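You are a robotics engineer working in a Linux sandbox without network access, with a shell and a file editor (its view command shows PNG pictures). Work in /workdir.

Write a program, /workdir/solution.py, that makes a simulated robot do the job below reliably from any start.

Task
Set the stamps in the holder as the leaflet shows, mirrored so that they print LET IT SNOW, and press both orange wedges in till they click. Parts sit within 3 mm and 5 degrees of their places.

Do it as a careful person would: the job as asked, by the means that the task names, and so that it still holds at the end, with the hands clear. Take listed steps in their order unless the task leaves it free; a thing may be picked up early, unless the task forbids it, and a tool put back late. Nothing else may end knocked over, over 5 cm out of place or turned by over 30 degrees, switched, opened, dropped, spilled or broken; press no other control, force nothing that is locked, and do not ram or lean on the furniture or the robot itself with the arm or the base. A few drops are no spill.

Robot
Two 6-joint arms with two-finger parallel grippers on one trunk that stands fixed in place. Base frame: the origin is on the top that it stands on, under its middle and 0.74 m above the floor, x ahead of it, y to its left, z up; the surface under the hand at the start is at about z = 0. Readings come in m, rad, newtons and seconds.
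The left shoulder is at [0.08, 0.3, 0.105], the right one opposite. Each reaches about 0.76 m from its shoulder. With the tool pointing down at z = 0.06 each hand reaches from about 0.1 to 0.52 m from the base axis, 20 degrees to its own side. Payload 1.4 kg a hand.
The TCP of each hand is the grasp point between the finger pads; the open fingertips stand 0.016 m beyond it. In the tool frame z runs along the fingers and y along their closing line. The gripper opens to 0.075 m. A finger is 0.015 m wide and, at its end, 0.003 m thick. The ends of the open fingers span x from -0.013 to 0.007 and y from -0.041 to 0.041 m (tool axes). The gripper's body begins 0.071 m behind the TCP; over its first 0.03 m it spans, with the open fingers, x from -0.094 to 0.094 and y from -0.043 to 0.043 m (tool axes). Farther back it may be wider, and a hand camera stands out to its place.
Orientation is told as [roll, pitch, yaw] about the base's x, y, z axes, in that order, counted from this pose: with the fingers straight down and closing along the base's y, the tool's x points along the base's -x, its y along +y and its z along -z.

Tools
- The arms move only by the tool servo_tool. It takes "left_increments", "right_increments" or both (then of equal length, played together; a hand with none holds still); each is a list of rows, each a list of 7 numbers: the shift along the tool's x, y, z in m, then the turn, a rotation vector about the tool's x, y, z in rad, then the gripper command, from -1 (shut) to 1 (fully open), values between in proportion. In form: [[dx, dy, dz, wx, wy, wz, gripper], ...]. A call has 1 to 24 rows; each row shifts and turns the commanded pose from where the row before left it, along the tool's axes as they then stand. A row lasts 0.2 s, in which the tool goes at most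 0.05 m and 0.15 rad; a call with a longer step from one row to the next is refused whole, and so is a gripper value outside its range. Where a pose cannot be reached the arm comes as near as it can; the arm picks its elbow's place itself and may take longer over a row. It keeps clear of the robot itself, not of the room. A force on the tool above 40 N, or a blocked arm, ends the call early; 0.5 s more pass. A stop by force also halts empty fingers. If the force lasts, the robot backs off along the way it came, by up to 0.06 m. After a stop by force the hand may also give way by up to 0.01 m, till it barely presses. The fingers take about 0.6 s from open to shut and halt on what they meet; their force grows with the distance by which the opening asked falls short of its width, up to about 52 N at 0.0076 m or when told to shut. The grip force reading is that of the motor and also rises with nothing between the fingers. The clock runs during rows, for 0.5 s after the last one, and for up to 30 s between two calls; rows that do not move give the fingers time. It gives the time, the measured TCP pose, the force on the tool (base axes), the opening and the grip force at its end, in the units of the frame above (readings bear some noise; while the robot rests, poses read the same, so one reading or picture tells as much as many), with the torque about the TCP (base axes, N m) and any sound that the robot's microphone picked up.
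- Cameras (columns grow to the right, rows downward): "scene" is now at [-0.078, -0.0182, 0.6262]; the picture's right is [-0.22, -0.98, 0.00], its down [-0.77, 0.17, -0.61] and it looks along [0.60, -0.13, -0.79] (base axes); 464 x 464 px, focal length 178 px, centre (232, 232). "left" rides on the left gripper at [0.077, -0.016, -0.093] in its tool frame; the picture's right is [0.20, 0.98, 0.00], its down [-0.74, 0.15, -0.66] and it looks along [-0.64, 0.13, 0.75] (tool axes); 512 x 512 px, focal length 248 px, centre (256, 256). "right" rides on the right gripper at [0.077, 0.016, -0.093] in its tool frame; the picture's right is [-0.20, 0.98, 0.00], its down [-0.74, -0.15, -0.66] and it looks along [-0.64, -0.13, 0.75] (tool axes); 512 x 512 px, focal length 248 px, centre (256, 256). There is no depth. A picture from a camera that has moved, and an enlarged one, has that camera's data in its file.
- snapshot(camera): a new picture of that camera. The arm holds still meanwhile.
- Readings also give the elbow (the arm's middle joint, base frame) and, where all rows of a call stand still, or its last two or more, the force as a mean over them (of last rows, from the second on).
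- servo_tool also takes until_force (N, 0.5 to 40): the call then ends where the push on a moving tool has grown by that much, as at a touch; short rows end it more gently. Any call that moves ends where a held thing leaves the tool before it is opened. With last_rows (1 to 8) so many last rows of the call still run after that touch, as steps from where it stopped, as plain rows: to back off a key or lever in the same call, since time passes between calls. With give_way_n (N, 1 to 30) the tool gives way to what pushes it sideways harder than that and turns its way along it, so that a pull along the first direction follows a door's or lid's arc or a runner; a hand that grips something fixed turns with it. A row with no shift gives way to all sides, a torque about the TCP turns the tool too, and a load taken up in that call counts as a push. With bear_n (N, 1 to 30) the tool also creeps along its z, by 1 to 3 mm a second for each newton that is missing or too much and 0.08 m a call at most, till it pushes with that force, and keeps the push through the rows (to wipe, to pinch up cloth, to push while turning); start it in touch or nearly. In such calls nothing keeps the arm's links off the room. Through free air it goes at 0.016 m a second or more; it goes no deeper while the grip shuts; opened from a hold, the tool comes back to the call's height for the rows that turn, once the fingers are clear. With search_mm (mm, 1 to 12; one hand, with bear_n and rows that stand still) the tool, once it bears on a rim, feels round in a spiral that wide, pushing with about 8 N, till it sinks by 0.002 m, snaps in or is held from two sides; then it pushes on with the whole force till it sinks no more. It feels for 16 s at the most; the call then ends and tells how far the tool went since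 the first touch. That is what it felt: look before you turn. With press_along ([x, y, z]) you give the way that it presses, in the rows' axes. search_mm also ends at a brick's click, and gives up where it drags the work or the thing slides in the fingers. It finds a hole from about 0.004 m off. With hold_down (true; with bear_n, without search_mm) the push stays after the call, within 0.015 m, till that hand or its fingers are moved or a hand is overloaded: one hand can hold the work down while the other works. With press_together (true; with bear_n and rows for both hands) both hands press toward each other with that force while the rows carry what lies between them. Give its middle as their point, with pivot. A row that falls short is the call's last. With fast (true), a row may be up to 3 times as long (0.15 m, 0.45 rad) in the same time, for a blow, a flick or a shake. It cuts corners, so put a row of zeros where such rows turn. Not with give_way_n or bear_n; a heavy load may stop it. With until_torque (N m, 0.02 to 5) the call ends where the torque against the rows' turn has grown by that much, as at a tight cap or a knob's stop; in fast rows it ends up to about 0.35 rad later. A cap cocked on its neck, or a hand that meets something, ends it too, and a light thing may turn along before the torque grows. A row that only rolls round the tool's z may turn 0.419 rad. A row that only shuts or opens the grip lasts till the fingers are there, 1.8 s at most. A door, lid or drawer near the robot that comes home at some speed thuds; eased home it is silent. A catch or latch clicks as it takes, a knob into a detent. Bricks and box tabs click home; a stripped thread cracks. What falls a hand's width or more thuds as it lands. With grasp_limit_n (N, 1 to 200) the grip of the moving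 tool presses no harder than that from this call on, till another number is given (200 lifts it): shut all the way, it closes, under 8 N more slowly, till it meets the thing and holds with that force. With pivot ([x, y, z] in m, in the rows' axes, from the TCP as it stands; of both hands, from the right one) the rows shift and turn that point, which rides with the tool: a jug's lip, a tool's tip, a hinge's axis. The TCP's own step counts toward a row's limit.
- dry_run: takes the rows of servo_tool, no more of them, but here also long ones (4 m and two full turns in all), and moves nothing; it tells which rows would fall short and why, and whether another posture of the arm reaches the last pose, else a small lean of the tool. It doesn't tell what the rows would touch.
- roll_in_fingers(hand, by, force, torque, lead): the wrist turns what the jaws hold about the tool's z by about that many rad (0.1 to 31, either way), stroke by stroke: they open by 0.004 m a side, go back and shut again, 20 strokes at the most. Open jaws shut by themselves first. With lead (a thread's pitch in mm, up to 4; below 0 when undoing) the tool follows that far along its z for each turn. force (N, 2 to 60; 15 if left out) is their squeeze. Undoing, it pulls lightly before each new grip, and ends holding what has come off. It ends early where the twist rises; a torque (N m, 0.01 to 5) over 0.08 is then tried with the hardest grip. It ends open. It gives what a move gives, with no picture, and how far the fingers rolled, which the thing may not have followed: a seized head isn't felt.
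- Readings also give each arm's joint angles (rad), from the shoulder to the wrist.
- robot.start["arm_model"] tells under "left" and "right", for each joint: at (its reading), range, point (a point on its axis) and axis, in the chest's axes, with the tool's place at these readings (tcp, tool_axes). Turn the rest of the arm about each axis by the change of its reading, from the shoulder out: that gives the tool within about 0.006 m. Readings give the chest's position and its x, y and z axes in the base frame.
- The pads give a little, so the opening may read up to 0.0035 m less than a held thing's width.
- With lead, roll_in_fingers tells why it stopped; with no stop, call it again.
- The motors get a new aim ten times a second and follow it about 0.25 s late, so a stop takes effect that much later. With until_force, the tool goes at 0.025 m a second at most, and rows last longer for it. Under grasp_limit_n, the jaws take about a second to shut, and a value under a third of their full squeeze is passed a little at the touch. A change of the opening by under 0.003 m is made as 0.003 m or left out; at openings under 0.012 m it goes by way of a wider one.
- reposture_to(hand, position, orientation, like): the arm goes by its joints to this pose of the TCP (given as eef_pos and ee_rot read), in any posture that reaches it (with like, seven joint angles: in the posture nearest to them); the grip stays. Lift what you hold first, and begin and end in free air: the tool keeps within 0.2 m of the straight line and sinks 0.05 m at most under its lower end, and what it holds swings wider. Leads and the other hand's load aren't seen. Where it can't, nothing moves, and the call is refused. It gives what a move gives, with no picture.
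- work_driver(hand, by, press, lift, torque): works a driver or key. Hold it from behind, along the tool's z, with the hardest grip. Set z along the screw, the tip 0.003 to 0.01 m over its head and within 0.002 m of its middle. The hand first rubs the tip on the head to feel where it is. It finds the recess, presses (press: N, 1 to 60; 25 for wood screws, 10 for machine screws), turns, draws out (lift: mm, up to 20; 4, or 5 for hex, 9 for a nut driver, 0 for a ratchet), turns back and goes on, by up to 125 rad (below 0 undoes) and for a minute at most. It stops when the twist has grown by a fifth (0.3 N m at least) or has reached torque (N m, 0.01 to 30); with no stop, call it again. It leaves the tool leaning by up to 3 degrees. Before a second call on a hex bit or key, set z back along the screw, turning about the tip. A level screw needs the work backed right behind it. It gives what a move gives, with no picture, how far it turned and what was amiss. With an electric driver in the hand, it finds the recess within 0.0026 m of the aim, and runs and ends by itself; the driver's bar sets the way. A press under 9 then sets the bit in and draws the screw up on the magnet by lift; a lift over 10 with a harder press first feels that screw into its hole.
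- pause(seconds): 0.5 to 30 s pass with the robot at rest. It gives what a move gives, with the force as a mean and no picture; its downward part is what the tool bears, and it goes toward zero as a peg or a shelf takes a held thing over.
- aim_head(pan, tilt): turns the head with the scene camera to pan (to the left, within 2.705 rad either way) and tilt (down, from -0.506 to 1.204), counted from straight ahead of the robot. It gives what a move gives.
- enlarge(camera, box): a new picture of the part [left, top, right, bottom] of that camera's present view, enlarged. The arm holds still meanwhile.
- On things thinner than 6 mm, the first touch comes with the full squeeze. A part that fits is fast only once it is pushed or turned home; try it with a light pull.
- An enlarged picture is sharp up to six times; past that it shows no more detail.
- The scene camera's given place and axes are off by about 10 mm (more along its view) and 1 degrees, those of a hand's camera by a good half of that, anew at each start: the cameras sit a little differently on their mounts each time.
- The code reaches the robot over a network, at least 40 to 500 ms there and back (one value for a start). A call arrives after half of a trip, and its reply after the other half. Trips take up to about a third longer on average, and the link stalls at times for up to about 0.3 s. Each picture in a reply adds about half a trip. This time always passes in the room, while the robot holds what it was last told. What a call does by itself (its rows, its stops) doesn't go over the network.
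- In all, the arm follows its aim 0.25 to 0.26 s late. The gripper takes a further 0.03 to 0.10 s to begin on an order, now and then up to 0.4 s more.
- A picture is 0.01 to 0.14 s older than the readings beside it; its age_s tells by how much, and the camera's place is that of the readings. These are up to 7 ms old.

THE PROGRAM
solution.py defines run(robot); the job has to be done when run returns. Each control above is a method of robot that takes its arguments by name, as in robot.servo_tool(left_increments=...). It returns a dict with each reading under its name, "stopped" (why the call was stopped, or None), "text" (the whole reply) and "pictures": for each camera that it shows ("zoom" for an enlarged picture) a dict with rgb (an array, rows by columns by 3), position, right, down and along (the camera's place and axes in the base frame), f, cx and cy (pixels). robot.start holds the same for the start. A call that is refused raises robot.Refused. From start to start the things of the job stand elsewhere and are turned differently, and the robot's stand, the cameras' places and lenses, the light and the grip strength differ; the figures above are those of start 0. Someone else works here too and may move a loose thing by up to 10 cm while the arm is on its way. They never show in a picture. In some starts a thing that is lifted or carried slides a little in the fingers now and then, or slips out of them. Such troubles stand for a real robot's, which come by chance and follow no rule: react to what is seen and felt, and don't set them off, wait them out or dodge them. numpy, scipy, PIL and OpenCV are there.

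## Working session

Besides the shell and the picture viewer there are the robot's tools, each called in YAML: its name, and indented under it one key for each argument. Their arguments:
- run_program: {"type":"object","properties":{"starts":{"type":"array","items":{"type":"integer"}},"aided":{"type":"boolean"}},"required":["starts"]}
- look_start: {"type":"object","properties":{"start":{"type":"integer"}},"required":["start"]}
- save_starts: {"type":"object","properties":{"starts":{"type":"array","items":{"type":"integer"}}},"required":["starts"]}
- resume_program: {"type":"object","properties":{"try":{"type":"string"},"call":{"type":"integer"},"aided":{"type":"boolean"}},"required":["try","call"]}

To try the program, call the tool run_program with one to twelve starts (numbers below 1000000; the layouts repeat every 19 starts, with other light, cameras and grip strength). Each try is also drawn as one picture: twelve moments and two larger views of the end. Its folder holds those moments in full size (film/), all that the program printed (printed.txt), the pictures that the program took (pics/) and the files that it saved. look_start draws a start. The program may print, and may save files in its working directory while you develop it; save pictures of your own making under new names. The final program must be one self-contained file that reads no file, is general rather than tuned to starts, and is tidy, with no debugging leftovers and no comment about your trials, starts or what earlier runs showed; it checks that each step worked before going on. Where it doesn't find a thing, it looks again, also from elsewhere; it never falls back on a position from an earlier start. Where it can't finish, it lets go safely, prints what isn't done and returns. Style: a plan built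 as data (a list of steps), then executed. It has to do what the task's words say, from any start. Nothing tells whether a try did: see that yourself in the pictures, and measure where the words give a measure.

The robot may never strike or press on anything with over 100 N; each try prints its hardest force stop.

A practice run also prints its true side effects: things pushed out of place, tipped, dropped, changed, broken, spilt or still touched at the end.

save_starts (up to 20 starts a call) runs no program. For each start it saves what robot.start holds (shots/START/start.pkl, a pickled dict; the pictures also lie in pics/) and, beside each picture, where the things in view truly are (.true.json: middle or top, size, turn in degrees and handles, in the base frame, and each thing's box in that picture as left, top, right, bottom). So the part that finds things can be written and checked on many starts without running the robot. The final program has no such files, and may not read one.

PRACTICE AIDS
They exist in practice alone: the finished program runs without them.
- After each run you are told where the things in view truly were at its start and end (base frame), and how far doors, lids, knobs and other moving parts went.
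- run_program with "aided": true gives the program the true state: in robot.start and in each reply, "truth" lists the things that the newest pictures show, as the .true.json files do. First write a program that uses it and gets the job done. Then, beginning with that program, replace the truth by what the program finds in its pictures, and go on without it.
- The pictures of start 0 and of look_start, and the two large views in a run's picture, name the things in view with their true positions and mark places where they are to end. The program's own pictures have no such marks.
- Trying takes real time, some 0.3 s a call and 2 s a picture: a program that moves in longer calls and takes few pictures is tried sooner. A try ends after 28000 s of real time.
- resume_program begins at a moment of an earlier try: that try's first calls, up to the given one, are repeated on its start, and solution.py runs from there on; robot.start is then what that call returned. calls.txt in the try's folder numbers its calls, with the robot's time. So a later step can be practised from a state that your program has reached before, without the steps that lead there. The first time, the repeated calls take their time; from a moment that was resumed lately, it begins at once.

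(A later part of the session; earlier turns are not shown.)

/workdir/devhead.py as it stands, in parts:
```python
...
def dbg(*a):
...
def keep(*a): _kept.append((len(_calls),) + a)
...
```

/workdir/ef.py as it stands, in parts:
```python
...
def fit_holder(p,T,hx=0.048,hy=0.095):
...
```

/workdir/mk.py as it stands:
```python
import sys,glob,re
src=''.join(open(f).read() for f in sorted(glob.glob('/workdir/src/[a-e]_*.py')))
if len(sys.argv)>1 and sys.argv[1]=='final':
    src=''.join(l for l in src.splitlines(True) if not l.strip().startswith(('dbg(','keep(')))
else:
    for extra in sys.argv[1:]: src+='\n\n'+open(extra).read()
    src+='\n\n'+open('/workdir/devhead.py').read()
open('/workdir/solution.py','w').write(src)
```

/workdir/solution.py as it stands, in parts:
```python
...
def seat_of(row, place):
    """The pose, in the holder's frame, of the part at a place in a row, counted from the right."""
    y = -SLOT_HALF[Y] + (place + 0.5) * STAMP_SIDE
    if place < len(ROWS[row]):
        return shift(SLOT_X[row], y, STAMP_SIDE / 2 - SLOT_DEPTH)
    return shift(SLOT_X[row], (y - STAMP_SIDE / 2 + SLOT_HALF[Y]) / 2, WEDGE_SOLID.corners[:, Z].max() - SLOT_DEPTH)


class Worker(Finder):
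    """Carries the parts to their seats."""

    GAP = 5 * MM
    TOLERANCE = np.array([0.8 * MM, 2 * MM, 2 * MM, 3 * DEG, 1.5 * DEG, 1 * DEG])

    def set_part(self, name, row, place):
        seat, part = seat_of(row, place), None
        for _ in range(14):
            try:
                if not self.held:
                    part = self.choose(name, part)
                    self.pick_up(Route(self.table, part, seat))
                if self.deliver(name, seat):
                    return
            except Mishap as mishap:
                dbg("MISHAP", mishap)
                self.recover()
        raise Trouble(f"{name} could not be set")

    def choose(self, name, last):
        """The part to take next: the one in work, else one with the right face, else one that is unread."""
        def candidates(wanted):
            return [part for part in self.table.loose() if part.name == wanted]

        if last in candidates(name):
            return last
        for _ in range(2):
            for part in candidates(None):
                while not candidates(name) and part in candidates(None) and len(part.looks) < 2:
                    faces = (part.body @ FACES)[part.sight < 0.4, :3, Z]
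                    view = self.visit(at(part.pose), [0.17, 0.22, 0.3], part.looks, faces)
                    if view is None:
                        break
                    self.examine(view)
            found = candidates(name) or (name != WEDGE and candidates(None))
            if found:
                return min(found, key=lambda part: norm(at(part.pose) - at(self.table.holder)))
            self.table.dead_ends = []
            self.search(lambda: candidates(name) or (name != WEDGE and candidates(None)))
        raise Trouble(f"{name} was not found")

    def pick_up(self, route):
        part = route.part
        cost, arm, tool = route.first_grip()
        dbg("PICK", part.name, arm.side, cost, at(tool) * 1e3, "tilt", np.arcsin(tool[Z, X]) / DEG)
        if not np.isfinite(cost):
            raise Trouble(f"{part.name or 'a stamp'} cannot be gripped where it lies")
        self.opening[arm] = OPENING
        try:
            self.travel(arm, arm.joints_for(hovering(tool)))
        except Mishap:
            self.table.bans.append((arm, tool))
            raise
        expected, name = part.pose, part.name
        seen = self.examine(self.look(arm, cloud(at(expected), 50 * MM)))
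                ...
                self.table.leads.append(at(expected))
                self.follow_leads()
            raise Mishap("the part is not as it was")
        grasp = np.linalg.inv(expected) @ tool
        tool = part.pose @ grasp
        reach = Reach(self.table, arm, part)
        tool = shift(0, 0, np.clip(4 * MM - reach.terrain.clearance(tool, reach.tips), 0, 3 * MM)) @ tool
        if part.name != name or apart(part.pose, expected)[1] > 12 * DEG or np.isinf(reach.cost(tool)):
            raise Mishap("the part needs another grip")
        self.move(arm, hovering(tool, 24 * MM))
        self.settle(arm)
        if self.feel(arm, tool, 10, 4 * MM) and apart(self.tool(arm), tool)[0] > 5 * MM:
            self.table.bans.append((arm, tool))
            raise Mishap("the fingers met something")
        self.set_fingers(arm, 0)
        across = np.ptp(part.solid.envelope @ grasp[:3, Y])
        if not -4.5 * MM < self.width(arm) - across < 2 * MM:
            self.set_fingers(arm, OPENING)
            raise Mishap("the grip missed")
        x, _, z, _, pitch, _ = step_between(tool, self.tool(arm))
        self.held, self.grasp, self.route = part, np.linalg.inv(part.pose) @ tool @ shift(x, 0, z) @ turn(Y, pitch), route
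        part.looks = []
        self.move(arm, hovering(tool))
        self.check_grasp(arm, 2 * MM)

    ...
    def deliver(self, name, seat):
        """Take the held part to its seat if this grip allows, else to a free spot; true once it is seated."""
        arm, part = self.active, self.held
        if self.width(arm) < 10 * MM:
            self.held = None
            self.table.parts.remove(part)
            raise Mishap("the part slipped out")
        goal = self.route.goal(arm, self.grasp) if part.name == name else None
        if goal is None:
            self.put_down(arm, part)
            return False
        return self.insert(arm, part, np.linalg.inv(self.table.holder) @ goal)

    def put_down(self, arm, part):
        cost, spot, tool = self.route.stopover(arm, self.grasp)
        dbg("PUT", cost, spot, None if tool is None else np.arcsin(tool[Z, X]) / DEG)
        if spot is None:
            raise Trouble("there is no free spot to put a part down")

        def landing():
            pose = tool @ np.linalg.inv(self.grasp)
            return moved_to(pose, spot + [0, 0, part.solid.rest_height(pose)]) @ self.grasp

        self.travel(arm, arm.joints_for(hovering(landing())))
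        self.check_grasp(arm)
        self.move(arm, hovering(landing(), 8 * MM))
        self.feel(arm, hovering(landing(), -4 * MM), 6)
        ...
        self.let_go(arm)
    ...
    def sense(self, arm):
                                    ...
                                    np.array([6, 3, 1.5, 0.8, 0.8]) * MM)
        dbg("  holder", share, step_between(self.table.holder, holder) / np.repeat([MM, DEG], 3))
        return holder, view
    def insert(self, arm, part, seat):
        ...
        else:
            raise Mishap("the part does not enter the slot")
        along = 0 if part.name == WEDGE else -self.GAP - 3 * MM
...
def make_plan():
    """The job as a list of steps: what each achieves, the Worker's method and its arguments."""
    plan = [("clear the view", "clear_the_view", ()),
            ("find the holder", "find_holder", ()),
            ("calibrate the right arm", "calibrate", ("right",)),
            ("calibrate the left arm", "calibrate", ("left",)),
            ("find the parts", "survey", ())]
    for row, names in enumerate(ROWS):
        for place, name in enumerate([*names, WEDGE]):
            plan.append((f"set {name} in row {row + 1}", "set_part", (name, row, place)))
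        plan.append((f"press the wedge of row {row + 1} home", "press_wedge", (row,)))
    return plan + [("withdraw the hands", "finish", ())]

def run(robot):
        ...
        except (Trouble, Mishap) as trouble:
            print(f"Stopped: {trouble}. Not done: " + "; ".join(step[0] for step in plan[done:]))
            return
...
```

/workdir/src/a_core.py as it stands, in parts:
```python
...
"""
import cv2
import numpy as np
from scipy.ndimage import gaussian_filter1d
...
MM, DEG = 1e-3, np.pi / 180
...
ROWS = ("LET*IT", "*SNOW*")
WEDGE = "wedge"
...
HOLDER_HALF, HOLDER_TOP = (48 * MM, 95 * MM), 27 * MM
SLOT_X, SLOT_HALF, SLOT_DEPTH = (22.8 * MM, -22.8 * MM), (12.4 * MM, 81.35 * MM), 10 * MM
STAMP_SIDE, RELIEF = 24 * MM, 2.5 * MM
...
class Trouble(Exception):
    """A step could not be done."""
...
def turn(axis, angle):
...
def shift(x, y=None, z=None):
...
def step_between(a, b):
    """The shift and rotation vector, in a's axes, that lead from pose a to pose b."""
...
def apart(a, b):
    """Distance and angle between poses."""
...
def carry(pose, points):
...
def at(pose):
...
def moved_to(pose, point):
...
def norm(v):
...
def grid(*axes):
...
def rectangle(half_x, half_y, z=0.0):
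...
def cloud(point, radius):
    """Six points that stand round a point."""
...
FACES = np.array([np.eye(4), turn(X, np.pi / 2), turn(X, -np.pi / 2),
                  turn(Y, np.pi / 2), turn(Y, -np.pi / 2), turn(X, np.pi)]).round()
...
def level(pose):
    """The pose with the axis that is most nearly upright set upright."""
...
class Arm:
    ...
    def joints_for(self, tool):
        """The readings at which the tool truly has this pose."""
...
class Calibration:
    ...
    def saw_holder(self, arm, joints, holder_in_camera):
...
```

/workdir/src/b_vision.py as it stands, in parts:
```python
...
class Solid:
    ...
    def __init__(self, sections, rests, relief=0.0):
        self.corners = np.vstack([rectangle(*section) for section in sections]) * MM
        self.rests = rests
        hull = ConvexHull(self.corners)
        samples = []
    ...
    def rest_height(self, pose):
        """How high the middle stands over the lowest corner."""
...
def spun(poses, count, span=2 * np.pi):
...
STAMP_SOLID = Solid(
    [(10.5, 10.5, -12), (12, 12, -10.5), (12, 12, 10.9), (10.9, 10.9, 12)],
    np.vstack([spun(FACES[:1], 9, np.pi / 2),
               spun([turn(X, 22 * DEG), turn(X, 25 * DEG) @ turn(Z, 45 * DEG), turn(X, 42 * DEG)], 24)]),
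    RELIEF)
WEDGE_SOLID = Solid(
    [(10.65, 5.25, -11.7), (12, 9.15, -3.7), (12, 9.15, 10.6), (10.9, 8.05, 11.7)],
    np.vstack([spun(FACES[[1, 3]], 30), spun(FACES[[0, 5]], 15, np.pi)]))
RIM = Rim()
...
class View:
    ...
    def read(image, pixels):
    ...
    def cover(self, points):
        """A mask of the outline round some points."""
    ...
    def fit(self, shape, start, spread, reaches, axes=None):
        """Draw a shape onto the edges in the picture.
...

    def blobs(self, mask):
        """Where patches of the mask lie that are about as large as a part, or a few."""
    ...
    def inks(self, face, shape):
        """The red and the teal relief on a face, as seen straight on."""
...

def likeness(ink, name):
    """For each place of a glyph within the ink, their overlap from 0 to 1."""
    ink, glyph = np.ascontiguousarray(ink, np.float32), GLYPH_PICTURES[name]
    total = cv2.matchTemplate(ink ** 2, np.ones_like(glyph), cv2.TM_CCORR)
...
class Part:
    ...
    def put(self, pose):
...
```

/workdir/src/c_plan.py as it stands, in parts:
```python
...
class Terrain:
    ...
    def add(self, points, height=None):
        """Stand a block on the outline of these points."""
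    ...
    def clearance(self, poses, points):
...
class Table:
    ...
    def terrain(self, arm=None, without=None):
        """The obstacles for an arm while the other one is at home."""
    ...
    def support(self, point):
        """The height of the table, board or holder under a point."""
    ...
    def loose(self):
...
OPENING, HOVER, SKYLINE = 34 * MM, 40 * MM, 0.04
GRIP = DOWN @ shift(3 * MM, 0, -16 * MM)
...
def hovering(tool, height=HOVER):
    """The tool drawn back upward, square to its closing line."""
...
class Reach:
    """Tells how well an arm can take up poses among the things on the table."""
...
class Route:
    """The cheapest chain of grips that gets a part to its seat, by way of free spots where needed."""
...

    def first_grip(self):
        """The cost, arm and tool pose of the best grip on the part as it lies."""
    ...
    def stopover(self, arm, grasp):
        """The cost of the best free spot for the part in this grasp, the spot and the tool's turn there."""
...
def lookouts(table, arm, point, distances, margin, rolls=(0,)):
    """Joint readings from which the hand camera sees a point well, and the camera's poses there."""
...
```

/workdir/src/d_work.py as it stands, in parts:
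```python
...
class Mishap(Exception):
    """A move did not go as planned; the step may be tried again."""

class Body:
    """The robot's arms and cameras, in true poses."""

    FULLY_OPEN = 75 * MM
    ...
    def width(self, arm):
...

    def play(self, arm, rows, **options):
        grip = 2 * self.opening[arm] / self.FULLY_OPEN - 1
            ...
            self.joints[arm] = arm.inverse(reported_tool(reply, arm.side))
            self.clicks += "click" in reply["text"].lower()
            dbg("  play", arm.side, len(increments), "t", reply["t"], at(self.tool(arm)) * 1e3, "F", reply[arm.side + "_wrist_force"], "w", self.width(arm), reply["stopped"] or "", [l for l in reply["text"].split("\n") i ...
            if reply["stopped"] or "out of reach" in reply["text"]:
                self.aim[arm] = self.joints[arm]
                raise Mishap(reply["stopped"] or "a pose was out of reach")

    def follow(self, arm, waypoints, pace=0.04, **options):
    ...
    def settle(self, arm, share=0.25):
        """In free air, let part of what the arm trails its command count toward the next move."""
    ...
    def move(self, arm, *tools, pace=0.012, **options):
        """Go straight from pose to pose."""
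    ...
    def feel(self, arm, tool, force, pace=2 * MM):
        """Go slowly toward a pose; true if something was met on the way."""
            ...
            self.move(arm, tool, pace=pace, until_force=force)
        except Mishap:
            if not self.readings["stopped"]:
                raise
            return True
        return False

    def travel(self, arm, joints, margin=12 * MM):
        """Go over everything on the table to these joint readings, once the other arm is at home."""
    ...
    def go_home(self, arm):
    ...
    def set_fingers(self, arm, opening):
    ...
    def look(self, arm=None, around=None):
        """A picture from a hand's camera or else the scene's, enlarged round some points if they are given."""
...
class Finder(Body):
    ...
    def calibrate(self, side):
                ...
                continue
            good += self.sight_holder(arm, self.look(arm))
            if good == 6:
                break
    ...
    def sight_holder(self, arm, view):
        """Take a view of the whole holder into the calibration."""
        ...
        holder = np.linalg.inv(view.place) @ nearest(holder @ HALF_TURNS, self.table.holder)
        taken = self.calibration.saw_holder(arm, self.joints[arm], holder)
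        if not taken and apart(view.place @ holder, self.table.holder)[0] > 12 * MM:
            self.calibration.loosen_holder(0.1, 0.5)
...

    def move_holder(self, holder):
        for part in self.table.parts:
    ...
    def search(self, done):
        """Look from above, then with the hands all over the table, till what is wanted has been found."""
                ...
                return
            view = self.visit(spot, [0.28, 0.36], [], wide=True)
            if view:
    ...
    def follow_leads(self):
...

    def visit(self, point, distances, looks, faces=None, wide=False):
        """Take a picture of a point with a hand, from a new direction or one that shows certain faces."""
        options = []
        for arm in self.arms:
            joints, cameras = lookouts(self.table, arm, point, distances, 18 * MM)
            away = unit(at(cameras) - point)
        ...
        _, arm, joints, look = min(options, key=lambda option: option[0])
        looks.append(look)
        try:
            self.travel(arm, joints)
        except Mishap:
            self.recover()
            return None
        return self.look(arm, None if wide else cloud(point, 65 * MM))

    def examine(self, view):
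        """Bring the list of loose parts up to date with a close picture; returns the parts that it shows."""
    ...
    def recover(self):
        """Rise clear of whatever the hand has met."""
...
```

View /workdir/pics/hand.png

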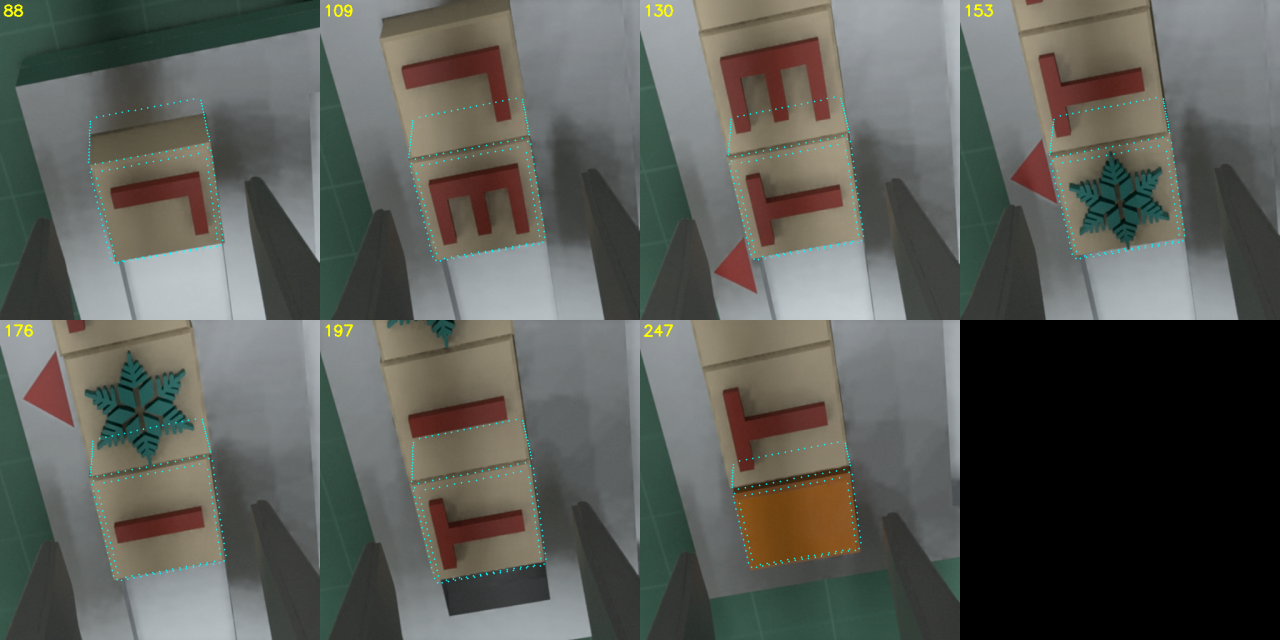

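```bash
cd /workdir; cat > src/e_task.py <<'E'
# ---------------------------------------------------------------------------- the job

def seat_of(row, place):
    """The pose, in the holder's frame, of the part at a place in a row, counted from the right."""
    y = -SLOT_HALF[Y] + (place + 0.5) * STAMP_SIDE
    if place < len(ROWS[row]):
        return shift(SLOT_X[row], y, STAMP_SIDE / 2 - SLOT_DEPTH)
    return shift(SLOT_X[row], (y - STAMP_SIDE / 2 + SLOT_HALF[Y]) / 2, WEDGE_SOLID.top - SLOT_DEPTH)


class Worker(Finder):
    """Carries the parts to their seats."""

    GAP, POISE = 5 * MM, SLOT_DEPTH + 3 * MM
    TOLERANCE = np.array([0.8 * MM, 2 * MM, 3 * MM, 3 * DEG, 1.5 * DEG, 1 * DEG])

    def set_part(self, name, row, place):
        seat, part = seat_of(row, place), None
        self.clicks = 0
        for _ in range(20):
            try:
                if not self.held:
                    part = self.choose(name, part)
                    self.pick_up(Route(self.table, part, seat))
                if self.deliver(name, seat):
                    return
            except Mishap as mishap:
                dbg("MISHAP", mishap)
                self.recover()
        raise Trouble(f"{name} could not be set")

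    def choose(self, name, last):
        """The part to take next: the one in work, else one with the right face, else one that is unread."""
        def candidates(wanted):
            return [part for part in self.table.loose() if part.name == wanted]

        self.follow_leads()
        if last in candidates(name):
            return last
        for _ in range(3):
            for part in candidates(None):
                while not candidates(name) and part in candidates(None) and len(part.looks) < 2:
                    faces = (part.body @ FACES)[part.sight < 0.4, :3, Z]
                    view = self.visit(at(part.pose), [0.17, 0.22, 0.3], part.looks, faces)
                    if view is None:
                        break
                    self.examine(view)
            found = candidates(name) or (name != WEDGE and candidates(None))
            if found:
                return min(found, key=lambda part: norm(at(part.pose) - at(self.table.holder)))
            self.table.dead_ends = []
            self.search(lambda: candidates(name) or (name != WEDGE and candidates(None)))
        raise Trouble(f"{name} was not found")

    def pick_up(self, route):
        part = route.part
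        cost, arm, tool = route.first_grip()
        dbg("PICK", part.name, arm.side, cost, at(tool) * 1e3, "tilt", np.arcsin(tool[Z, X]) / DEG)
        if not np.isfinite(cost):
            raise Trouble(f"{part.name or 'a stamp'} cannot be gripped where it lies")
        try:
            self.opening[arm] = OPENING
            self.travel(arm, arm.joints_for(hovering(tool)))
            self.grip(arm, part, self.aim_grip(arm, part, tool))
        except Mishap:
            self.table.bans.append((arm, tool))
            raise
        self.route, part.looks = route, []
        self.move(arm, hovering(self.tool(arm)))
        self.check_grasp(arm, 2 * MM)

    def aim_grip(self, arm, part, tool):
        """Look at the part from just above it and fit the tool's pose to what is seen."""
        expected, name = part.pose, part.name
        if part not in self.examine(self.look(arm, cloud(at(expected), 55 * MM))):
            if part in self.table.parts:
                self.lose(part)
            raise Mishap("the part is not where it was")
        tool = part.pose @ np.linalg.inv(expected) @ tool
        reach = Reach(self.table, arm, part)
        tool = shift(0, 0, np.clip(4 * MM - reach.terrain.clearance(tool, reach.tips), 0, 3 * MM)) @ tool
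        if part.name != name or apart(part.pose, expected)[1] > 12 * DEG or np.isinf(reach.cost(tool)):
            raise Mishap("the part needs another grip")
        return tool

    def grip(self, arm, part, tool):
        self.move(arm, hovering(tool, 26 * MM))
        self.settle(arm)
        if self.feel(arm, tool, 10, 4 * MM) and apart(self.tool(arm), tool)[0] > 5 * MM:
            raise Mishap("the fingers met something")
        self.set_fingers(arm, 0)
        grasp = np.linalg.inv(part.pose) @ tool
        if not -4.5 * MM < self.width(arm) - np.ptp(part.solid.envelope @ grasp[:3, Y]) < 2 * MM:
            self.set_fingers(arm, OPENING)
            raise Mishap("the grip missed")
        x, _, z, _, pitch, _ = step_between(tool, self.tool(arm))
        self.held, self.grasp = part, grasp @ shift(x, 0, z) @ turn(Y, pitch)

    def check_grasp(self, arm, sideways=0.3 * MM):
        """Measure how the part lies between the fingers, in case it has slid."""
        part, tool = self.held, self.tool(arm)
        expected = tool @ np.linalg.inv(self.grasp)
        view = self.look(arm, cloud(at(expected), 33 * MM))
        keep("grasp", part.name, arm.errors, self.grasp, view.place, tool)
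        best = (expected, 0.55)
        for sunk, pitch in grid([0, 4 * MM, 8 * MM], [0, -12 * DEG, 12 * DEG]):
            start = moved_to(tool @ turn(Y, pitch) @ np.linalg.inv(self.grasp), at(expected) - [0, 0, sunk])
            pose, shares = view.fit(part.solid, start, [2.5 * MM, sideways, 2.5 * MM, 0.3 * DEG, 4 * DEG, 0.3 * DEG],
                                    np.array([3, 2, 1.5, 1, 1]) * MM, tool)
            score = shares[0] + 0.5 * shares[1]
            if score > best[1] + 0.1:
                best = (pose, score)
            if best[1] > 0.9:
                break
        dbg("  grasp", best[1], step_between(tool, moved_to(tool, at(best[0])))[:3] / MM, at(np.linalg.inv(self.grasp)) / MM, step_between(moved_to(tool, 0), moved_to(best[0] @ self.grasp, 0))[3:] / DEG)
        self.grasp = np.linalg.inv(best[0]) @ tool
        part.put(best[0])

    def deliver(self, name, seat):
        """Take the held part to its seat if this grip allows, else to a free spot; true once it is seated."""
        arm = self.active
        goal = self.route.goal(arm, self.grasp) if self.held.name == name else None
        if goal is None:
            self.put_down(arm)
        else:
            self.insert(arm, np.linalg.inv(self.table.holder) @ goal)
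        return goal is not None

    def put_down(self, arm):
        cost, spot, tool = self.route.stopover(arm, self.grasp)
        dbg("PUT", cost, spot, None if tool is None else np.arcsin(tool[Z, X]) / DEG)
        if spot is None:
            raise Trouble("there is no free spot to put a part down")

        def landing(height):
            pose = tool @ np.linalg.inv(self.grasp)
            return moved_to(pose, spot + [0, 0, self.held.solid.rest_height(pose) + height]) @ self.grasp

        try:
            self.travel(arm, arm.joints_for(landing(HOVER)))
            self.check_grasp(arm)
            if self.feel(arm, landing(9 * MM), 9, 4 * MM):
                self.table.leads.append(spot + [0, 0, STAMP_SIDE / 2])
                raise Mishap("the spot is taken")
        except Mishap:
            self.route.forgo(spot)
            raise
        self.feel(arm, landing(-5 * MM), 6, 1.5 * MM)
        dbg("  landed", step_between(landing(0), self.tool(arm)) / np.repeat([MM, DEG], 3))
        self.let_go(arm)

    def let_go(self, arm):
        self.held.put(level(self.tool(arm) @ np.linalg.inv(self.grasp)))
        self.held = None
        self.set_fingers(arm, OPENING)
        self.move(arm, hovering(self.tool(arm), 32 * MM))

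    def insert(self, arm, seat):
        """Lower the held part into the slot, slide it up to its neighbour and let go."""
        part = self.held
        gap, push = (0, 0) if part.name == WEDGE else (self.GAP, -3 * MM)

        def tool_at(x, y, z):
            return holder @ shift(x, y, z) @ seat @ self.grasp

        def miss(x, y, z):
            return step_between(holder @ shift(at(seat) + [x, y, z]),
                                self.tool(arm) @ np.linalg.inv(self.grasp) @ moved_to(seat, 0).T)

        holder = self.table.holder
        self.travel(arm, arm.joints_for(tool_at(0, gap, 38 * MM)))
        holder = self.sense_holder(arm)
        self.check_grasp(arm)
        self.move(arm, tool_at(0, gap, 32 * MM))
        if self.feel(arm, tool_at(0, gap, self.POISE + 1 * MM), 12, 4 * MM):
            raise Mishap("something is in the way over the slot")
        for sideways in np.array([0, 0, 1.5, -1.5, 3, -3]) * MM:
            for _ in range(4):
                self.settle(arm, 0.4)
                holder = self.sense_holder(arm)
                dbg("  aim", miss(sideways, gap, self.POISE) / np.repeat([MM, DEG], 3))
                if (abs(miss(sideways, gap, self.POISE)) < self.TOLERANCE).all():
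                    break
                self.move(arm, tool_at(sideways, gap, self.POISE), pace=4 * MM)
            met = self.feel(arm, tool_at(sideways, gap, 3 * MM), 15, 1.5 * MM)
            dbg("  IN", met, miss(0, gap, 0) / np.repeat([MM, DEG], 3))
            if miss(0, gap, 0)[Z] < 7 * MM:
                break
            self.move(arm, tool_at(sideways, gap, self.POISE + 2 * MM), pace=4 * MM)
            self.check_grasp(arm)
        else:
            raise Mishap("the part does not enter the slot")
        self.move(arm, tool_at(0, push, 2.5 * MM), pace=2 * MM)
        self.feel(arm, tool_at(0, push, -4 * MM), 7, 1.5 * MM)
        dbg("  floor", miss(0, 0, 0) / np.repeat([MM, DEG], 3))
        self.let_go(arm)
        holder = self.sense_holder(arm)
        view = self.look(arm, cloud(at(holder @ seat), 40 * MM))
        keep("seated", part.name, holder, seat, view.place)
        if not view.shows_seated(part.name, holder @ seat):
            raise Mishap("the part does not sit right")
        part.put(self.table.holder @ seat)
        part.seat = seat

    def press_wedge(self, row):
        """Press on a row's wedge with the shut fingers till it clicks."""
        crown = seat_of(row, len(ROWS[row])) @ shift(0, 0, WEDGE_SOLID.top)
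        grips = spun(turn(Y, np.array([0, -10, 10, -20, 20]) * DEG), 4) @ GRIP
        for _ in range(4):
            top = self.table.holder @ crown
            wedge = min(self.table.parts, key=lambda part: norm(at(part.pose) - at(top)))
            costs = np.array([Reach(self.table, arm, wedge, 0).cost(shift(0, 0, 3 * MM) @ top @ grips)
                              + 0.5 * (arm is not self.active) for arm in self.arms])
            which, best = np.unravel_index(costs.argmin(), costs.shape)
            arm, grip = self.arms[which], crown @ grips[best]
            dbg("PRESS", arm.side, costs.min(), self.clicks)
            try:
                self.press(arm, grip)
            except Mishap as mishap:
                dbg("MISHAP", mishap)
                self.recover()
            if self.clicks:
                return
            self.table.bans.append((arm, self.table.holder @ grip))
        raise Trouble("the wedge does not click")

    def press(self, arm, grip):
        self.opening[arm] = 0
        self.travel(arm, arm.joints_for(shift(0, 0, 25 * MM) @ self.table.holder @ grip))
        tool = self.sense_holder(arm) @ grip
        self.move(arm, shift(0, 0, 12 * MM) @ tool)
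        self.settle(arm)
        self.feel(arm, shift(0, 0, -3 * MM) @ tool, 6)
        tool = arm.tool(self.aim[arm])
        for depth in np.arange(2, 22, 2.5) * MM:
            self.move(arm, shift(0, 0, -depth) @ tool, pace=1.5 * MM)
            dbg("  depth", depth * 1e3, self.readings[arm.side + "_wrist_force"], self.clicks)
            if self.clicks or self.readings[arm.side + "_wrist_force"][Z] > 32:
                break
        self.move(arm, hovering(tool, 30 * MM))

    def check_rows(self):
        """Look at the finished holder and make sure that every part sits in its place."""
        looks, wrong = [], None
        for _ in range(3):
            view = self.visit(at(self.table.holder), [0.22, 0.26, 0.3], looks, radius=115 * MM)
            if view is not None:
                holder, _ = view.fit_holder(self.table.holder)
                wrong = [part for part in (self.table.parts if wrong is None else wrong)
                         if part.seat is not None and not view.shows_seated(part.name, holder @ part.seat)]
                if not wrong:
                    return
        raise Trouble("not seen in place: " + ", ".join(part.name for part in wrong or self.table.parts))

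    def withdraw(self):
        """Put down what is held and take the hands away."""
        for _ in range(4):
            try:
                if self.held:
                    self.put_down(self.active)
                if self.active:
                    self.go_home(self.active)
                return
            except (Mishap, Trouble):
                self.recover()
        raise Trouble("the hands could not be withdrawn")


def make_plan():
    """The job as a list of steps: what each achieves, the Worker's method and its arguments."""
    plan = [("clear the view", Worker.clear_the_view, ()),
            ("find the holder", Worker.find_holder, ()),
            ("calibrate the right arm", Worker.calibrate, ("right",)),
            ("calibrate the left arm", Worker.calibrate, ("left",)),
            ("find the parts", Worker.survey, ())]
    for row, names in enumerate(ROWS):
        for place, name in enumerate([*names, WEDGE]):
            plan.append((f"set {name} in row {row + 1}", Worker.set_part, (name, row, place)))
        plan.append((f"press the wedge of row {row + 1} home", Worker.press_wedge, (row,)))
    return plan + [("check both rows", Worker.check_rows, ()), ("withdraw the hands", Worker.withdraw, ())]


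def run(robot):
    worker, plan = Worker(robot), make_plan()
    for done, (_, action, arguments) in enumerate(plan):
        dbg("=====", plan[done][0])
        try:
            action(worker, *arguments)
        except (Trouble, Mishap) as trouble:
            print(f"Stopped: {trouble}. Not done: " + "; ".join(step[0] for step in plan[done:]))
            with contextlib.suppress(Trouble, Mishap):
                worker.withdraw()
            return
    print("Done: both rows are set and both wedges have clicked.")
E
python3 - <<'E'
p='src/a_core.py';s=open(p).read()
s=s.replace('import cv2\n','import contextlib\nimport re\n\nimport cv2\n')
open(p,'w').write(s)
p='src/b_vision.py';s=open(p).read()
s=s.replace("        self.rests = rests\n","        self.rests, self.top = rests, self.corners[:, Z].max()\n")
s=s.replace('''    def blobs(self''','''    def fit_holder(self, guess):
        """The holder's pose if it is near the guess, and the share of its rim that fits."""
        pose, (share,) = self.fit(RIM, guess, np.repeat([3 * MM, 0.4 * DEG], 3), np.array([6, 3, 1.5, 0.8, 0.8]) * MM)
        return pose, share

    def blobs(self''')
s=s.replace('''

def likeness(''','''
    def shows_seated(self, name, pose):
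        """Whether the part with this name is seen at this pose, give or take some millimetres along the row."""
        if name != WEDGE:
            ink = self.inks(pose @ shift(0, 0, STAMP_SOLID.top), (52, 58))[name == "*"]
            dbg("  seated", name, likeness(ink, name).max())
            return likeness(ink, name).max() > 0.72
        crown = self.cover(carry(pose, rectangle(8 * MM, 5 * MM, WEDGE_SOLID.top))) > 0
        around = self.cover(carry(pose, 1.7 * WEDGE_SOLID.corners)) > self.cover(carry(pose, 1.25 * WEDGE_SOLID.corners))
        dbg("  seated wedge", (self.orange & crown).sum() / crown.sum(), (self.orange & around).sum() / crown.sum())
        return (self.orange & crown).sum() > 0.8 * crown.sum() > 4 * (self.orange & around).sum()


def likeness(''')
open(p,'w').write(s)
p='src/c_plan.py';s=open(p).read()
s=s.replace('''    def first_grip(self):''','''    def forgo(self, spot):
        for puts in self.puts.values():
            puts[norm(self.spots - spot) < 60 * MM] += 10

    def first_grip(self):''')
open(p,'w').write(s)
p='src/d_work.py';s=open(p).read()
s=s.replace('''self.clicks += "click" in reply["text"].lower()''','''self.clicks += bool(re.search("heard:.*(snap|click)", reply["text"]))''')
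s=s.replace('''            if reply["stopped"] or "out of reach" in reply["text"]:
                self.aim[arm] = self.joints[arm]
                raise Mishap(reply["stopped"] or "a pose was out of reach")
''','''            dropped = self.held and self.width(arm) < 8 * MM
            if dropped or reply["stopped"] or "out of reach" in reply["text"]:
                self.aim[arm] = self.joints[arm]
                if dropped:
                    self.held.put(self.tool(arm) @ np.linalg.inv(self.grasp))
                    self.lose(self.held)
                    self.held = None
                    raise Mishap("the part slipped out")
                raise Stop(reply["stopped"]) if reply["stopped"] else Mishap("a pose was out of reach")
''')
s=s.replace('''

class Body:''','''

class Stop(Mishap):
    """The robot ended a move early."""


class Body:''')
s=s.replace('''        except Mishap:
            if not self.readings["stopped"]:
                raise
            return True
''','''        except Stop:
            return True
''')
s=s.replace('''    def play(self''','''    def lose(self, part):
        """Forget a part, but not to look where it was."""
        self.table.parts.remove(part)
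        self.table.leads.append(np.r_[at(part.pose)[:2], self.table.support(at(part.pose)) + STAMP_SIDE / 2])

    def play(self''')
s=s.replace('''            good += self.sight_holder(arm, self.look(arm))
''','''            good += self.sight_holder(arm, self.look(arm, carry(self.table.holder, rectangle(*np.add(HOLDER_HALF, 0.035)))))
''')
s=s.replace('''    def move_holder(self''','''    def sense_holder(self, arm):
        """The holder's pose as the hand camera sees it from close by; it is sought anew if it has been moved."""
        holder, share = self.look(arm).fit_holder(self.table.holder)
        dbg("  holder", share, step_between(self.table.holder, holder) / np.repeat([MM, DEG], 3))
        if share < 0.3:
            self.recover()
            looks = []
            for _ in range(4):
                view = self.visit(at(self.table.holder), [0.29, 0.36], looks, radius=None, arms=[arm])
                if view is not None and self.sight_holder(arm, view):
                    break
            raise Mishap("the holder is not where it was")
        return holder

    def move_holder(self''')
s=s.replace("def visit(self, point, distances, looks, faces=None, wide=False):","def visit(self, point, distances, looks, faces=None, radius=65 * MM, arms=None):")
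s=s.replace('''        options = []
        for arm in self.arms:
            joints, cameras = lookouts(self.table, arm, point, distances, 18 * MM)''','''        options = []
        for arm in arms or self.arms:
            joints, cameras = lookouts(self.table, arm, point, distances, 18 * MM)''')
s=s.replace("None if wide else cloud(point, 65 * MM)","cloud(point, radius) if radius else None")
s=s.replace("[], wide=True)","[], radius=None)")
s=s.replace('''        looks.append(look)
        try:
''','''        looks.append(look)
        if not self.held:
            self.opening[arm] = OPENING
        try:
''')
s=s.replace('''        dbg("  holder", share''','''        keep("sense", arm.side, arm.errors, self.joints[arm], holder)
        dbg("  holder", share''')
s=s.replace('''        taken = self.calibration.saw_holder(arm, self.joints[arm], holder)
        if not''','''        keep("sight", arm.side, self.joints[arm], holder)
        taken = self.calibration.saw_holder(arm, self.joints[arm], holder)
        if not''')
open(p,'w').write(s)
E
python3 mk.py
```

```text
(no output)
```

run_program:
  starts: [3,8]

```text
start 3: the program ran to its end; ended at 557 s after 355 calls; force stops 0; side effects: none; picture: runs/012_start3/film.png
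truly, at the start (base frame, m): letter l stamp middle [0.328, 0.082, 0.021], turned -90.0 degrees; letter e stamp middle [0.248, -0.325, 0.021], turned 17.0 degrees; letter t stamp middle [0.358, -0.401, 0.021], turned 106.0 degrees; snowflake peg stamp middle [0.193, 0.151, 0.021], turned 77.0 degrees; letter i stamp middle [0.216, -0.226, 0.021], turned 144.0 degrees; letter t stamp middle [0.415, 0.04, 0.021], turned 68.0 degrees; snowflake peg stamp middle [0.207, 0.228, 0.021], turned 137.0 degrees; letter s stamp middle [0.439, 0.154, 0.021], turned -99.0 degrees; letter n stamp middle [0.433, -0.361, 0.021], turned 177.0 degrees; letter o stamp middle [0.279, 0.098, 0.021], turned 136.0 degrees; letter w stamp middle [0.424, -0.26, 0.021], turned 68.0 degrees; snowflake peg stamp middle [0.201, -0.157, 0.021], turned 140.0 degrees; locking wedge middle [0.48, -0.121, 0.017], turned -104.0 degrees; locking wedge middle [0.486, 0.03, 0.017], turned -126.0 degrees; snowflake t-shirt middle [0.283, 0.429, 0.032], its own corners (two of the hem, then the upper outer ends) [[0.204, 0.425, 0.001], [0.276, 0.433, 0.001], [0.332, 0.331, 0.001], [0.228, 0.506, 0.001]], the middle of its top edge [0.367, 0.406, 0.005], 20% lying open; green project board middle [0.345, -0.07, 0.004], turned -90.0 degrees
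truly, at the end (base frame, m): letter l stamp middle [0.328, -0.14, 0.03], turned -90.0 degrees; letter e stamp middle [0.328, -0.116, 0.03], turned -90.0 degrees; letter t stamp middle [0.328, -0.02, 0.03], turned -90.0 degrees; snowflake peg stamp middle [0.193, 0.151, 0.021], turned 77.0 degrees; letter i stamp middle [0.328, -0.044, 0.03], turned 90.0 degrees; letter t stamp middle [0.328, -0.092, 0.03], turned -90.0 degrees; snowflake peg stamp middle [0.207, 0.228, 0.021], turned 137.0 degrees; letter s stamp middle [0.439, 0.154, 0.021], turned -99.0 degrees; letter n stamp middle [0.433, -0.361, 0.021], turned 177.0 degrees; letter o stamp middle [0.279, 0.098, 0.021], turned 136.0 degrees; letter w stamp middle [0.424, -0.26, 0.021], turned 68.0 degrees; snowflake peg stamp middle [0.328, -0.068, 0.03], turned 90.0 degrees; locking wedge middle [0.328, 0.003, 0.03], turned -90.0 degrees; locking wedge middle [0.486, 0.03, 0.017], turned -126.0 degrees; snowflake t-shirt middle [0.283, 0.429, 0.032], its own corners (two of the hem, then the upper outer ends) [[0.204, 0.425, 0.001], [0.276, 0.433, 0.001], [0.332, 0.331, 0.001], [0.228, 0.506, 0.001]], the middle of its top edge [0.367, 0.406, 0.005], 20% lying open
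Stopped: the wedge does not click. Not done: press the wedge of row 1 home; set * in row 2; set S in row 2; set N in row 2; set O in row 2; set W in row 2; set * in row 2; set wedge in row 2; press the wedge of row 2 home; check both rows; withdraw the hands

start 8: the program ran to its end; ended at 1668 s after 1414 calls; force stops 0; side effects: none; picture: runs/012_start8/film.png
truly, at the start (base frame, m): letter l stamp middle [0.278, -0.018, 0.021], turned -90.0 degrees; letter e stamp middle [0.153, -0.35, 0.021], turned 114.0 degrees; letter t stamp middle [0.273, -0.326, 0.021], turned 153.0 degrees; snowflake peg stamp middle [0.214, 0.005, 0.021], turned 179.0 degrees; letter i stamp middle [0.155, -0.417, 0.021], turned -81.0 degrees; letter t stamp middle [0.297, 0.027, 0.021], turned -84.0 degrees; snowflake peg stamp middle [0.208, 0.081, 0.021], turned -163.0 degrees; letter s stamp middle [0.311, 0.122, 0.021], turned 30.0 degrees; letter n stamp middle [0.34, -0.463, 0.021], turned 67.0 degrees; letter o stamp middle [0.143, 0.102, 0.021], turned -147.0 degrees; letter w stamp middle [0.337, -0.294, 0.021], turned 165.0 degrees; snowflake peg stamp middle [0.223, -0.413, 0.021], turned 73.0 degrees; locking wedge middle [0.365, -0.174, 0.017], turned 136.0 degrees; locking wedge middle [0.388, -0.305, 0.017], turned -28.0 degrees; snowflake t-shirt middle [0.233, 0.329, 0.032], its own corners (two of the hem, then the upper outer ends) [[0.154, 0.325, 0.001], [0.226, 0.333, 0.001], [0.282, 0.231, 0.001], [0.178, 0.406, 0.001]], the middle of its top edge [0.317, 0.306, 0.005], 20% lying open; stamp holder middle [0.255, -0.17, 0.018], turned -90.0 degrees
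truly, at the end (base frame, m): letter l stamp middle [0.279, -0.241, 0.03], turned -90.0 degrees; letter e stamp middle [0.278, -0.217, 0.03], turned -90.0 degrees; letter t stamp middle [0.278, -0.193, 0.03], turned -90.0 degrees; snowflake peg stamp middle [0.278, -0.169, 0.03], turned 90.0 degrees; letter i stamp middle [0.279, -0.145, 0.03], turned 90.0 degrees; letter t stamp middle [0.278, -0.121, 0.03], turned -90.0 degrees; snowflake peg stamp middle [0.232, -0.121, 0.03], turned -90.0 degrees; letter s stamp middle [0.232, -0.217, 0.03], turned -90.0 degrees; letter n stamp middle [0.232, -0.193, 0.03], turned -90.0 degrees; letter o stamp middle [0.232, -0.169, 0.03], turned -90.0 degrees; letter w stamp middle [0.232, -0.145, 0.03], turned -90.0 degrees; snowflake peg stamp middle [0.232, -0.241, 0.03], turned -90.0 degrees; locking wedge middle [0.278, -0.099, 0.029], turned -91.0 degrees; locking wedge middle [0.151, -0.13, 0.02], turned 90.0 degrees
Stopped: wedge could not be set. Not done: set wedge in row 2; press the wedge of row 2 home; check both rows; withdraw the hands
```

```bash
cd /workdir; sed -n '/== set wedge/,$p' runs/012_start3/notes.txt | grep -v '  off \|part?\|  is \|moved' | sed 's/stopped in row.*got//' | cut -c1-200 | tail -75
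```

```text
[310]   play left 3 t 482.100 [318.94   5.75  51.55] F [-1.0, 1.3, 26.6] w 0.000  
[310]   depth 19.500 [-1.0, 1.3, 26.6] 0
[311]   play left 6 t 484.000 [321.18   4.33  85.75] F [0.1, 0.2, -2.0] w 0.000  
[311] PRESS left 0.018 0
[312]   play left 16 t 487.900 [329.45   9.5   80.62] F [1.7, -1.3, 0.0] w 0.000  
[313]   holder 0.985 [-1.78 -0.47 -2.21 -0.12  0.06 -0.28]
[314]   play left 3 t 489.300 [328.38   8.26  67.17] F [1.2, -0.8, 0.9] w 0.000  
[315]   play left 9 t 491.200 [328.09   9.54  58.59] F [-1.5, 0.3, 0.1] w 0.000 "]
[316]   play left 3 t 492.500 [327.59   9.53  57.89] F [1.8, -1.6, 5.0] w 0.000  
[316]   depth 2.000 [1.8, -1.6, 5.0] 0
[317]   play left 3 t 493.700 [327.39   9.82  57.11] F [1.6, -1.0, 6.9] w 0.000  
[317]   depth 4.500 [1.6, -1.0, 6.9] 0
[318]   play left 3 t 494.900 [327.29  10.52  56.34] F [1.4, -1.5, 11.0] w 0.000  
[318]   depth 7.000 [1.4, -1.5, 11.0] 0
[319]   play left 3 t 496.200 [327.59  10.92  55.24] F [-0.2, 0.9, 14.1] w 0.000  
[319]   depth 9.500 [-0.2, 0.9, 14.1] 0
[320]   play left 3 t 497.400 [327.68  11.22  54.74] F [1.0, -0.5, 16.5] w 0.000  
[320]   depth 12.000 [1.0, -0.5, 16.5] 0
[321]   play left 3 t 498.600 [327.68  11.53  54.25] F [-0.5, -0.3, 20.7] w 0.000  
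[321]   depth 14.500 [-0.5, -0.3, 20.7] 0
[322]   play left 3 t 499.900 [326.59  11.61  53.17] F [-1.0, 0.6, 24.0] w 0.000  
[322]   depth 17.000 [-1.0, 0.6, 24.0] 0
[323]   play left 3 t 501.100 [326.2   12.    52.07] F [-2.4, 1.1, 26.6] w 0.000  
[323]   depth 19.500 [-2.4, 1.1, 26.6] 0
[324]   play left 6 t 503.000 [328.25   9.09  87.03] F [-1.1, 1.4, -2.7] w 0.000  
[324] PRESS right 0.518 0
[325]   play left 24 t 508.500 [ 60.05 622.64 211.5 ] F [1.1, 3.7, 2.2] w 0.000  
[326]   play left 9 t 510.900 [-113.06  541.91  238.8 ] F [-0.4, -0.3, -1.2] w 0.000  
[327]   play right 24 t 516.400 [ 408.34 -127.22  102.7 ] F [-3.8, -2.0, -1.7] w 0.000  
[328]   play right 7 t 518.400 [321.08   2.63  77.06] F [-2.0, -1.7, -1.2] w 0.000  
[329]   holder 0.667 [ 0.91 -0.23 -1.67  0.1  -0.03  0.11]
[330]   play right 3 t 519.900 [323.23   2.3   64.92] F [0.5, 0.6, 0.3] w 0.000  
[331]   play right 9 t 521.600 [320.57   3.01  60.56] F [-0.8, -1.2, 2.4] w 0.000 "]
[332]   play right 3 t 522.800 [320.57   2.91  60.26] F [1.6, 1.6, 3.9] w 0.000  
[332]   depth 2.000 [1.6, 1.6, 3.9] 0
[333]   play right 3 t 524.100 [320.58   3.01  59.66] F [1.3, 3.0, 8.6] w 0.000  
[333]   depth 4.500 [1.3, 3.0, 8.6] 0
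[334]   play right 3 t 525.300 [320.58   2.71  59.17] F [1.4, 1.2, 12.8] w 0.000  
[334]   depth 7.000 [1.4, 1.2, 12.8] 0
[335]   play right 3 t 526.600 [320.48   2.81  58.78] F [0.9, 0.8, 15.6] w 0.000  
[335]   depth 9.500 [0.9, 0.8, 15.6] 0
[336]   play right 3 t 527.800 [320.08   3.22  57.98] F [-0.2, 0.1, 19.4] w 0.000  
[336]   depth 12.000 [-0.2, 0.1, 19.4] 0
[337]   play right 3 t 529.000 [320.19   2.92  57.47] F [0.4, -0.8, 23.0] w 0.000  
[337]   depth 14.500 [0.4, -0.8, 23.0] 0
[338]   play right 3 t 530.200 [318.93   1.92  55.78] F [0.1, -1.4, 25.8] w 0.000  
[338]   depth 17.000 [0.1, -1.4, 25.8] 0
[339]   play right 3 t 531.500 [318.04   2.03  54.36] F [-1.0, -3.0, 26.8] w 0.000  
[339]   depth 19.500 [-1.0, -3.0, 26.8] 0
[340]   play right 6 t 533.300 [320.2    3.22  90.08] F [-1.0, -3.0, -1.0] w 0.000  
[340] PRESS right 2.018 0
[341]   play right 4 t 534.800 [322.47   1.21  81.41] F [-0.5, -0.2, -0.5] w 0.000  
[342]   holder 0.686 [ 0.29  0.25 -2.09  0.16 -0.07  0.26]
[343]   play right 3 t 536.200 [322.54   2.32  65.5 ] F [2.8, 1.7, 0.5] w 0.000  
[344]   play right 9 t 538.100 [321.28   2.34  61.19] F [-1.0, -0.1, 1.4] w 0.000 "]
[345]   play right 3 t 539.300 [321.57   2.84  60.36] F [-1.8, -1.7, 3.6] w 0.000  
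[345]   depth 2.000 [-1.8, -1.7, 3.6] 0
[346]   play right 3 t 540.500 [321.59   2.14  59.76] F [1.9, 2.2, 9.7] w 0.000  
[346]   depth 4.500 [1.9, 2.2, 9.7] 0
[347]   play right 3 t 541.700 [320.49   2.55  58.99] F [-0.9, 0.2, 12.6] w 0.000  
[347]   depth 7.000 [-0.9, 0.2, 12.6] 0
[348]   play right 3 t 543.000 [321.4    1.75  58.49] F [1.3, 1.2, 17.6] w 0.000  
[348]   depth 9.500 [1.3, 1.2, 17.6] 0
[349]   play right 3 t 544.200 [320.89   2.35  58.48] F [-0.5, -1.3, 16.6] w 0.000  
[349]   depth 12.000 [-0.5, -1.3, 16.6] 0
[350]   play right 3 t 545.400 [320.6    2.25  57.59] F [0.6, -0.3, 22.9] w 0.000  
[350]   depth 14.500 [0.6, -0.3, 22.9] 0
[351]   play right 3 t 546.600 [319.53   1.56  56.2 ] F [-0.6, -0.7, 25.4] w 0.000  
[351]   depth 17.000 [-0.6, -0.7, 25.4] 0
[352]   play right 3 t 547.900 [319.55   1.17  54.4 ] F [-1.3, -1.6, 26.3] w 0.000  
[352]   depth 19.500 [-1.3, -1.6, 26.3] 0
[353]   play right 6 t 549.700 [322.96   4.06  90.59] F [-0.8, -1.3, -0.2] w 0.000  
[354]   play right 24 t 555.200 [  22.31 -610.89  218.29] F [0.4, -0.4, 0.7] w 0.000  
[355]   play right 7 t 557.200 [-113.71 -541.3   238.26] F [-0.8, -1.8, 1.2] w 0.000  
[355] cpu 28.815
```

```bash
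cd /workdir; grep '====\|PICK\|PUT\|MISHAP\|seated\|PRESS\|heard' runs/012_start8/notes.txt | sed 's/stopped in row.*got//' | cut -c1-140 | head -130
```

```text
[0] ===== clear the view
[2] ===== find the holder
[5] ===== calibrate the right arm
[19] ===== calibrate the left arm
[34] ===== find the parts
[65] ===== set L in row 1
[65] PICK L right 0.010 [285.19 -14.36  39.18] tilt -0.000
[87]   seated L 0.982
[87] ===== set E in row 1
[87] PICK E right 0.032 [ 159.53 -347.75   39.05] tilt 5.000
[107]   seated E 0.965
[107] ===== set T in row 1
[107] PICK T right 0.032 [ 280.3  -324.46   37.27] tilt 5.000
[133]   seated T 0.966
[133] ===== set * in row 1
[133] PICK * right 0.032 [222.95  10.19  39.3 ] tilt 5.000
[153]   seated * 0.858
[153] ===== set I in row 1
[153] PICK I right 0.032 [ 161.41 -416.16   39.08] tilt 5.000
[179]   seated I 0.971
[179] ===== set T in row 1
[179] PICK T right 0.112 [304.23  28.81  38.81] tilt -0.000
[201]   seated T 0.979
[201] ===== set wedge in row 1
[201] PICK wedge right 4.535 [ 375.95 -173.81   32.31] tilt -0.000
[208] PUT 4.535 [ 0.23 -0.02  0.01] -0.000
[214] PICK wedge right 3.281 [223.03 -21.04  30.12] tilt 35.000
[222] PUT 3.084 [ 0.23 -0.02  0.01] -45.000
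[229] PICK wedge right 1.232 [228.37 -18.49  38.12] tilt 5.000
[253]   seated wedge 1.000 0.000
[253] ===== press the wedge of row 1 home
[253] PRESS right 0.000 0
[260]   play right 3 t 401.800 [282.38 -94.57  56.45] F [3.4, 0.6, 17.8] w 0.000  ['heard: snap']
[261] ===== set * in row 2
[261] PICK * right 0.036 [ 231.84 -409.83   38.65] tilt -0.000
[282]   seated * 0.863
[282] ===== set S in row 2
[282] PICK S left 1.210 [319.97 127.65  39.67] tilt -0.000
[292] PUT 1.210 [0.3  0.05 0.01] -0.000
[298] PICK S right 0.036 [297.14  52.51  33.31] tilt -0.000
[308] PUT 1.172 [0.3  0.02 0.01] -0.000
[314] PICK S right 0.036 [301.24  11.87  37.58] tilt -0.000
[334]   seated S 0.969
[334] ===== set N in row 2
[334] PICK N right 0.036 [ 349.36 -460.75   36.78] tilt -0.000
[356]   seated N 0.968
[356] ===== set O in row 2
[356] PICK O right 0.271 [146.57 106.04  41.17] tilt -0.000
[358] MISHAP the part needs another grip
[359] PICK O left 1.180 [150.88 107.42  41.81] tilt -0.000
[364] MISHAP the part needs another grip
[364] PICK O left 1.178 [144.03 101.22  37.27] tilt -0.000
[367] MISHAP the part needs another grip
[368] PICK O left 1.178 [144.5  105.38  37.37] tilt -0.000
[370] MISHAP the part is not where it was
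[380] PICK O left 1.198 [214.01 143.46  35.24] tilt -5.000
[382] MISHAP the part needs another grip
[383] PICK O right 1.225 [218.14 134.32  35.66] tilt -10.000
[388] MISHAP the part needs another grip
[389] PICK O left 1.200 [223.18 141.83  40.18] tilt -0.000
[399] PUT 1.189 [0.23 0.02 0.01] -0.000
[405] PICK O right 0.036 [231.72  13.78  35.51] tilt -0.000
[430]   seated O 0.944
[430] ===== set W in row 2
[430] PICK W right 0.036 [ 343.84 -291.78   36.51] tilt -0.000
[450]   seated W 0.963
[450] ===== set * in row 2
[450] PICK * right 0.133 [212.42  84.75  39.83] tilt -0.000
[470]   seated * 0.864
[470] ===== set wedge in row 2
[470] PICK wedge right 4.611 [ 394.01 -302.34   32.22] tilt -0.000
[477] PUT 4.611 [ 0.16 -0.16  0.01] -0.000
[483] PICK wedge left 3.382 [ 148.63 -151.65   24.92] tilt -45.000
[492] PUT 2.990 [ 0.16 -0.12  0.01] 40.000
[499] PICK wedge right 1.232 [ 159.98 -121.8    38.17] tilt 5.000
[563] MISHAP the part does not enter the slot
[607] MISHAP the part does not enter the slot
[655] MISHAP the part does not enter the slot
[699] MISHAP the part does not enter the slot
[757] MISHAP the part does not enter the slot
[818] MISHAP the part does not enter the slot
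[870] MISHAP the part does not enter the slot
[914] MISHAP the part does not enter the slot
[956] MISHAP the part does not enter the slot
[1006] MISHAP the part does not enter the slot
[1054] MISHAP the part does not enter the slot
[1102] MISHAP the part does not enter the slot
[1148] MISHAP the part does not enter the slot
[1188] MISHAP the part does not enter the slot
[1249] MISHAP the part does not enter the slot
[1298] MISHAP the part does not enter the slot
[1349] MISHAP the part does not enter the slot
[1405] MISHAP the part does not enter the slot
[1406] PUT 2.287 [ 0.16 -0.12  0.01] 5.000
```

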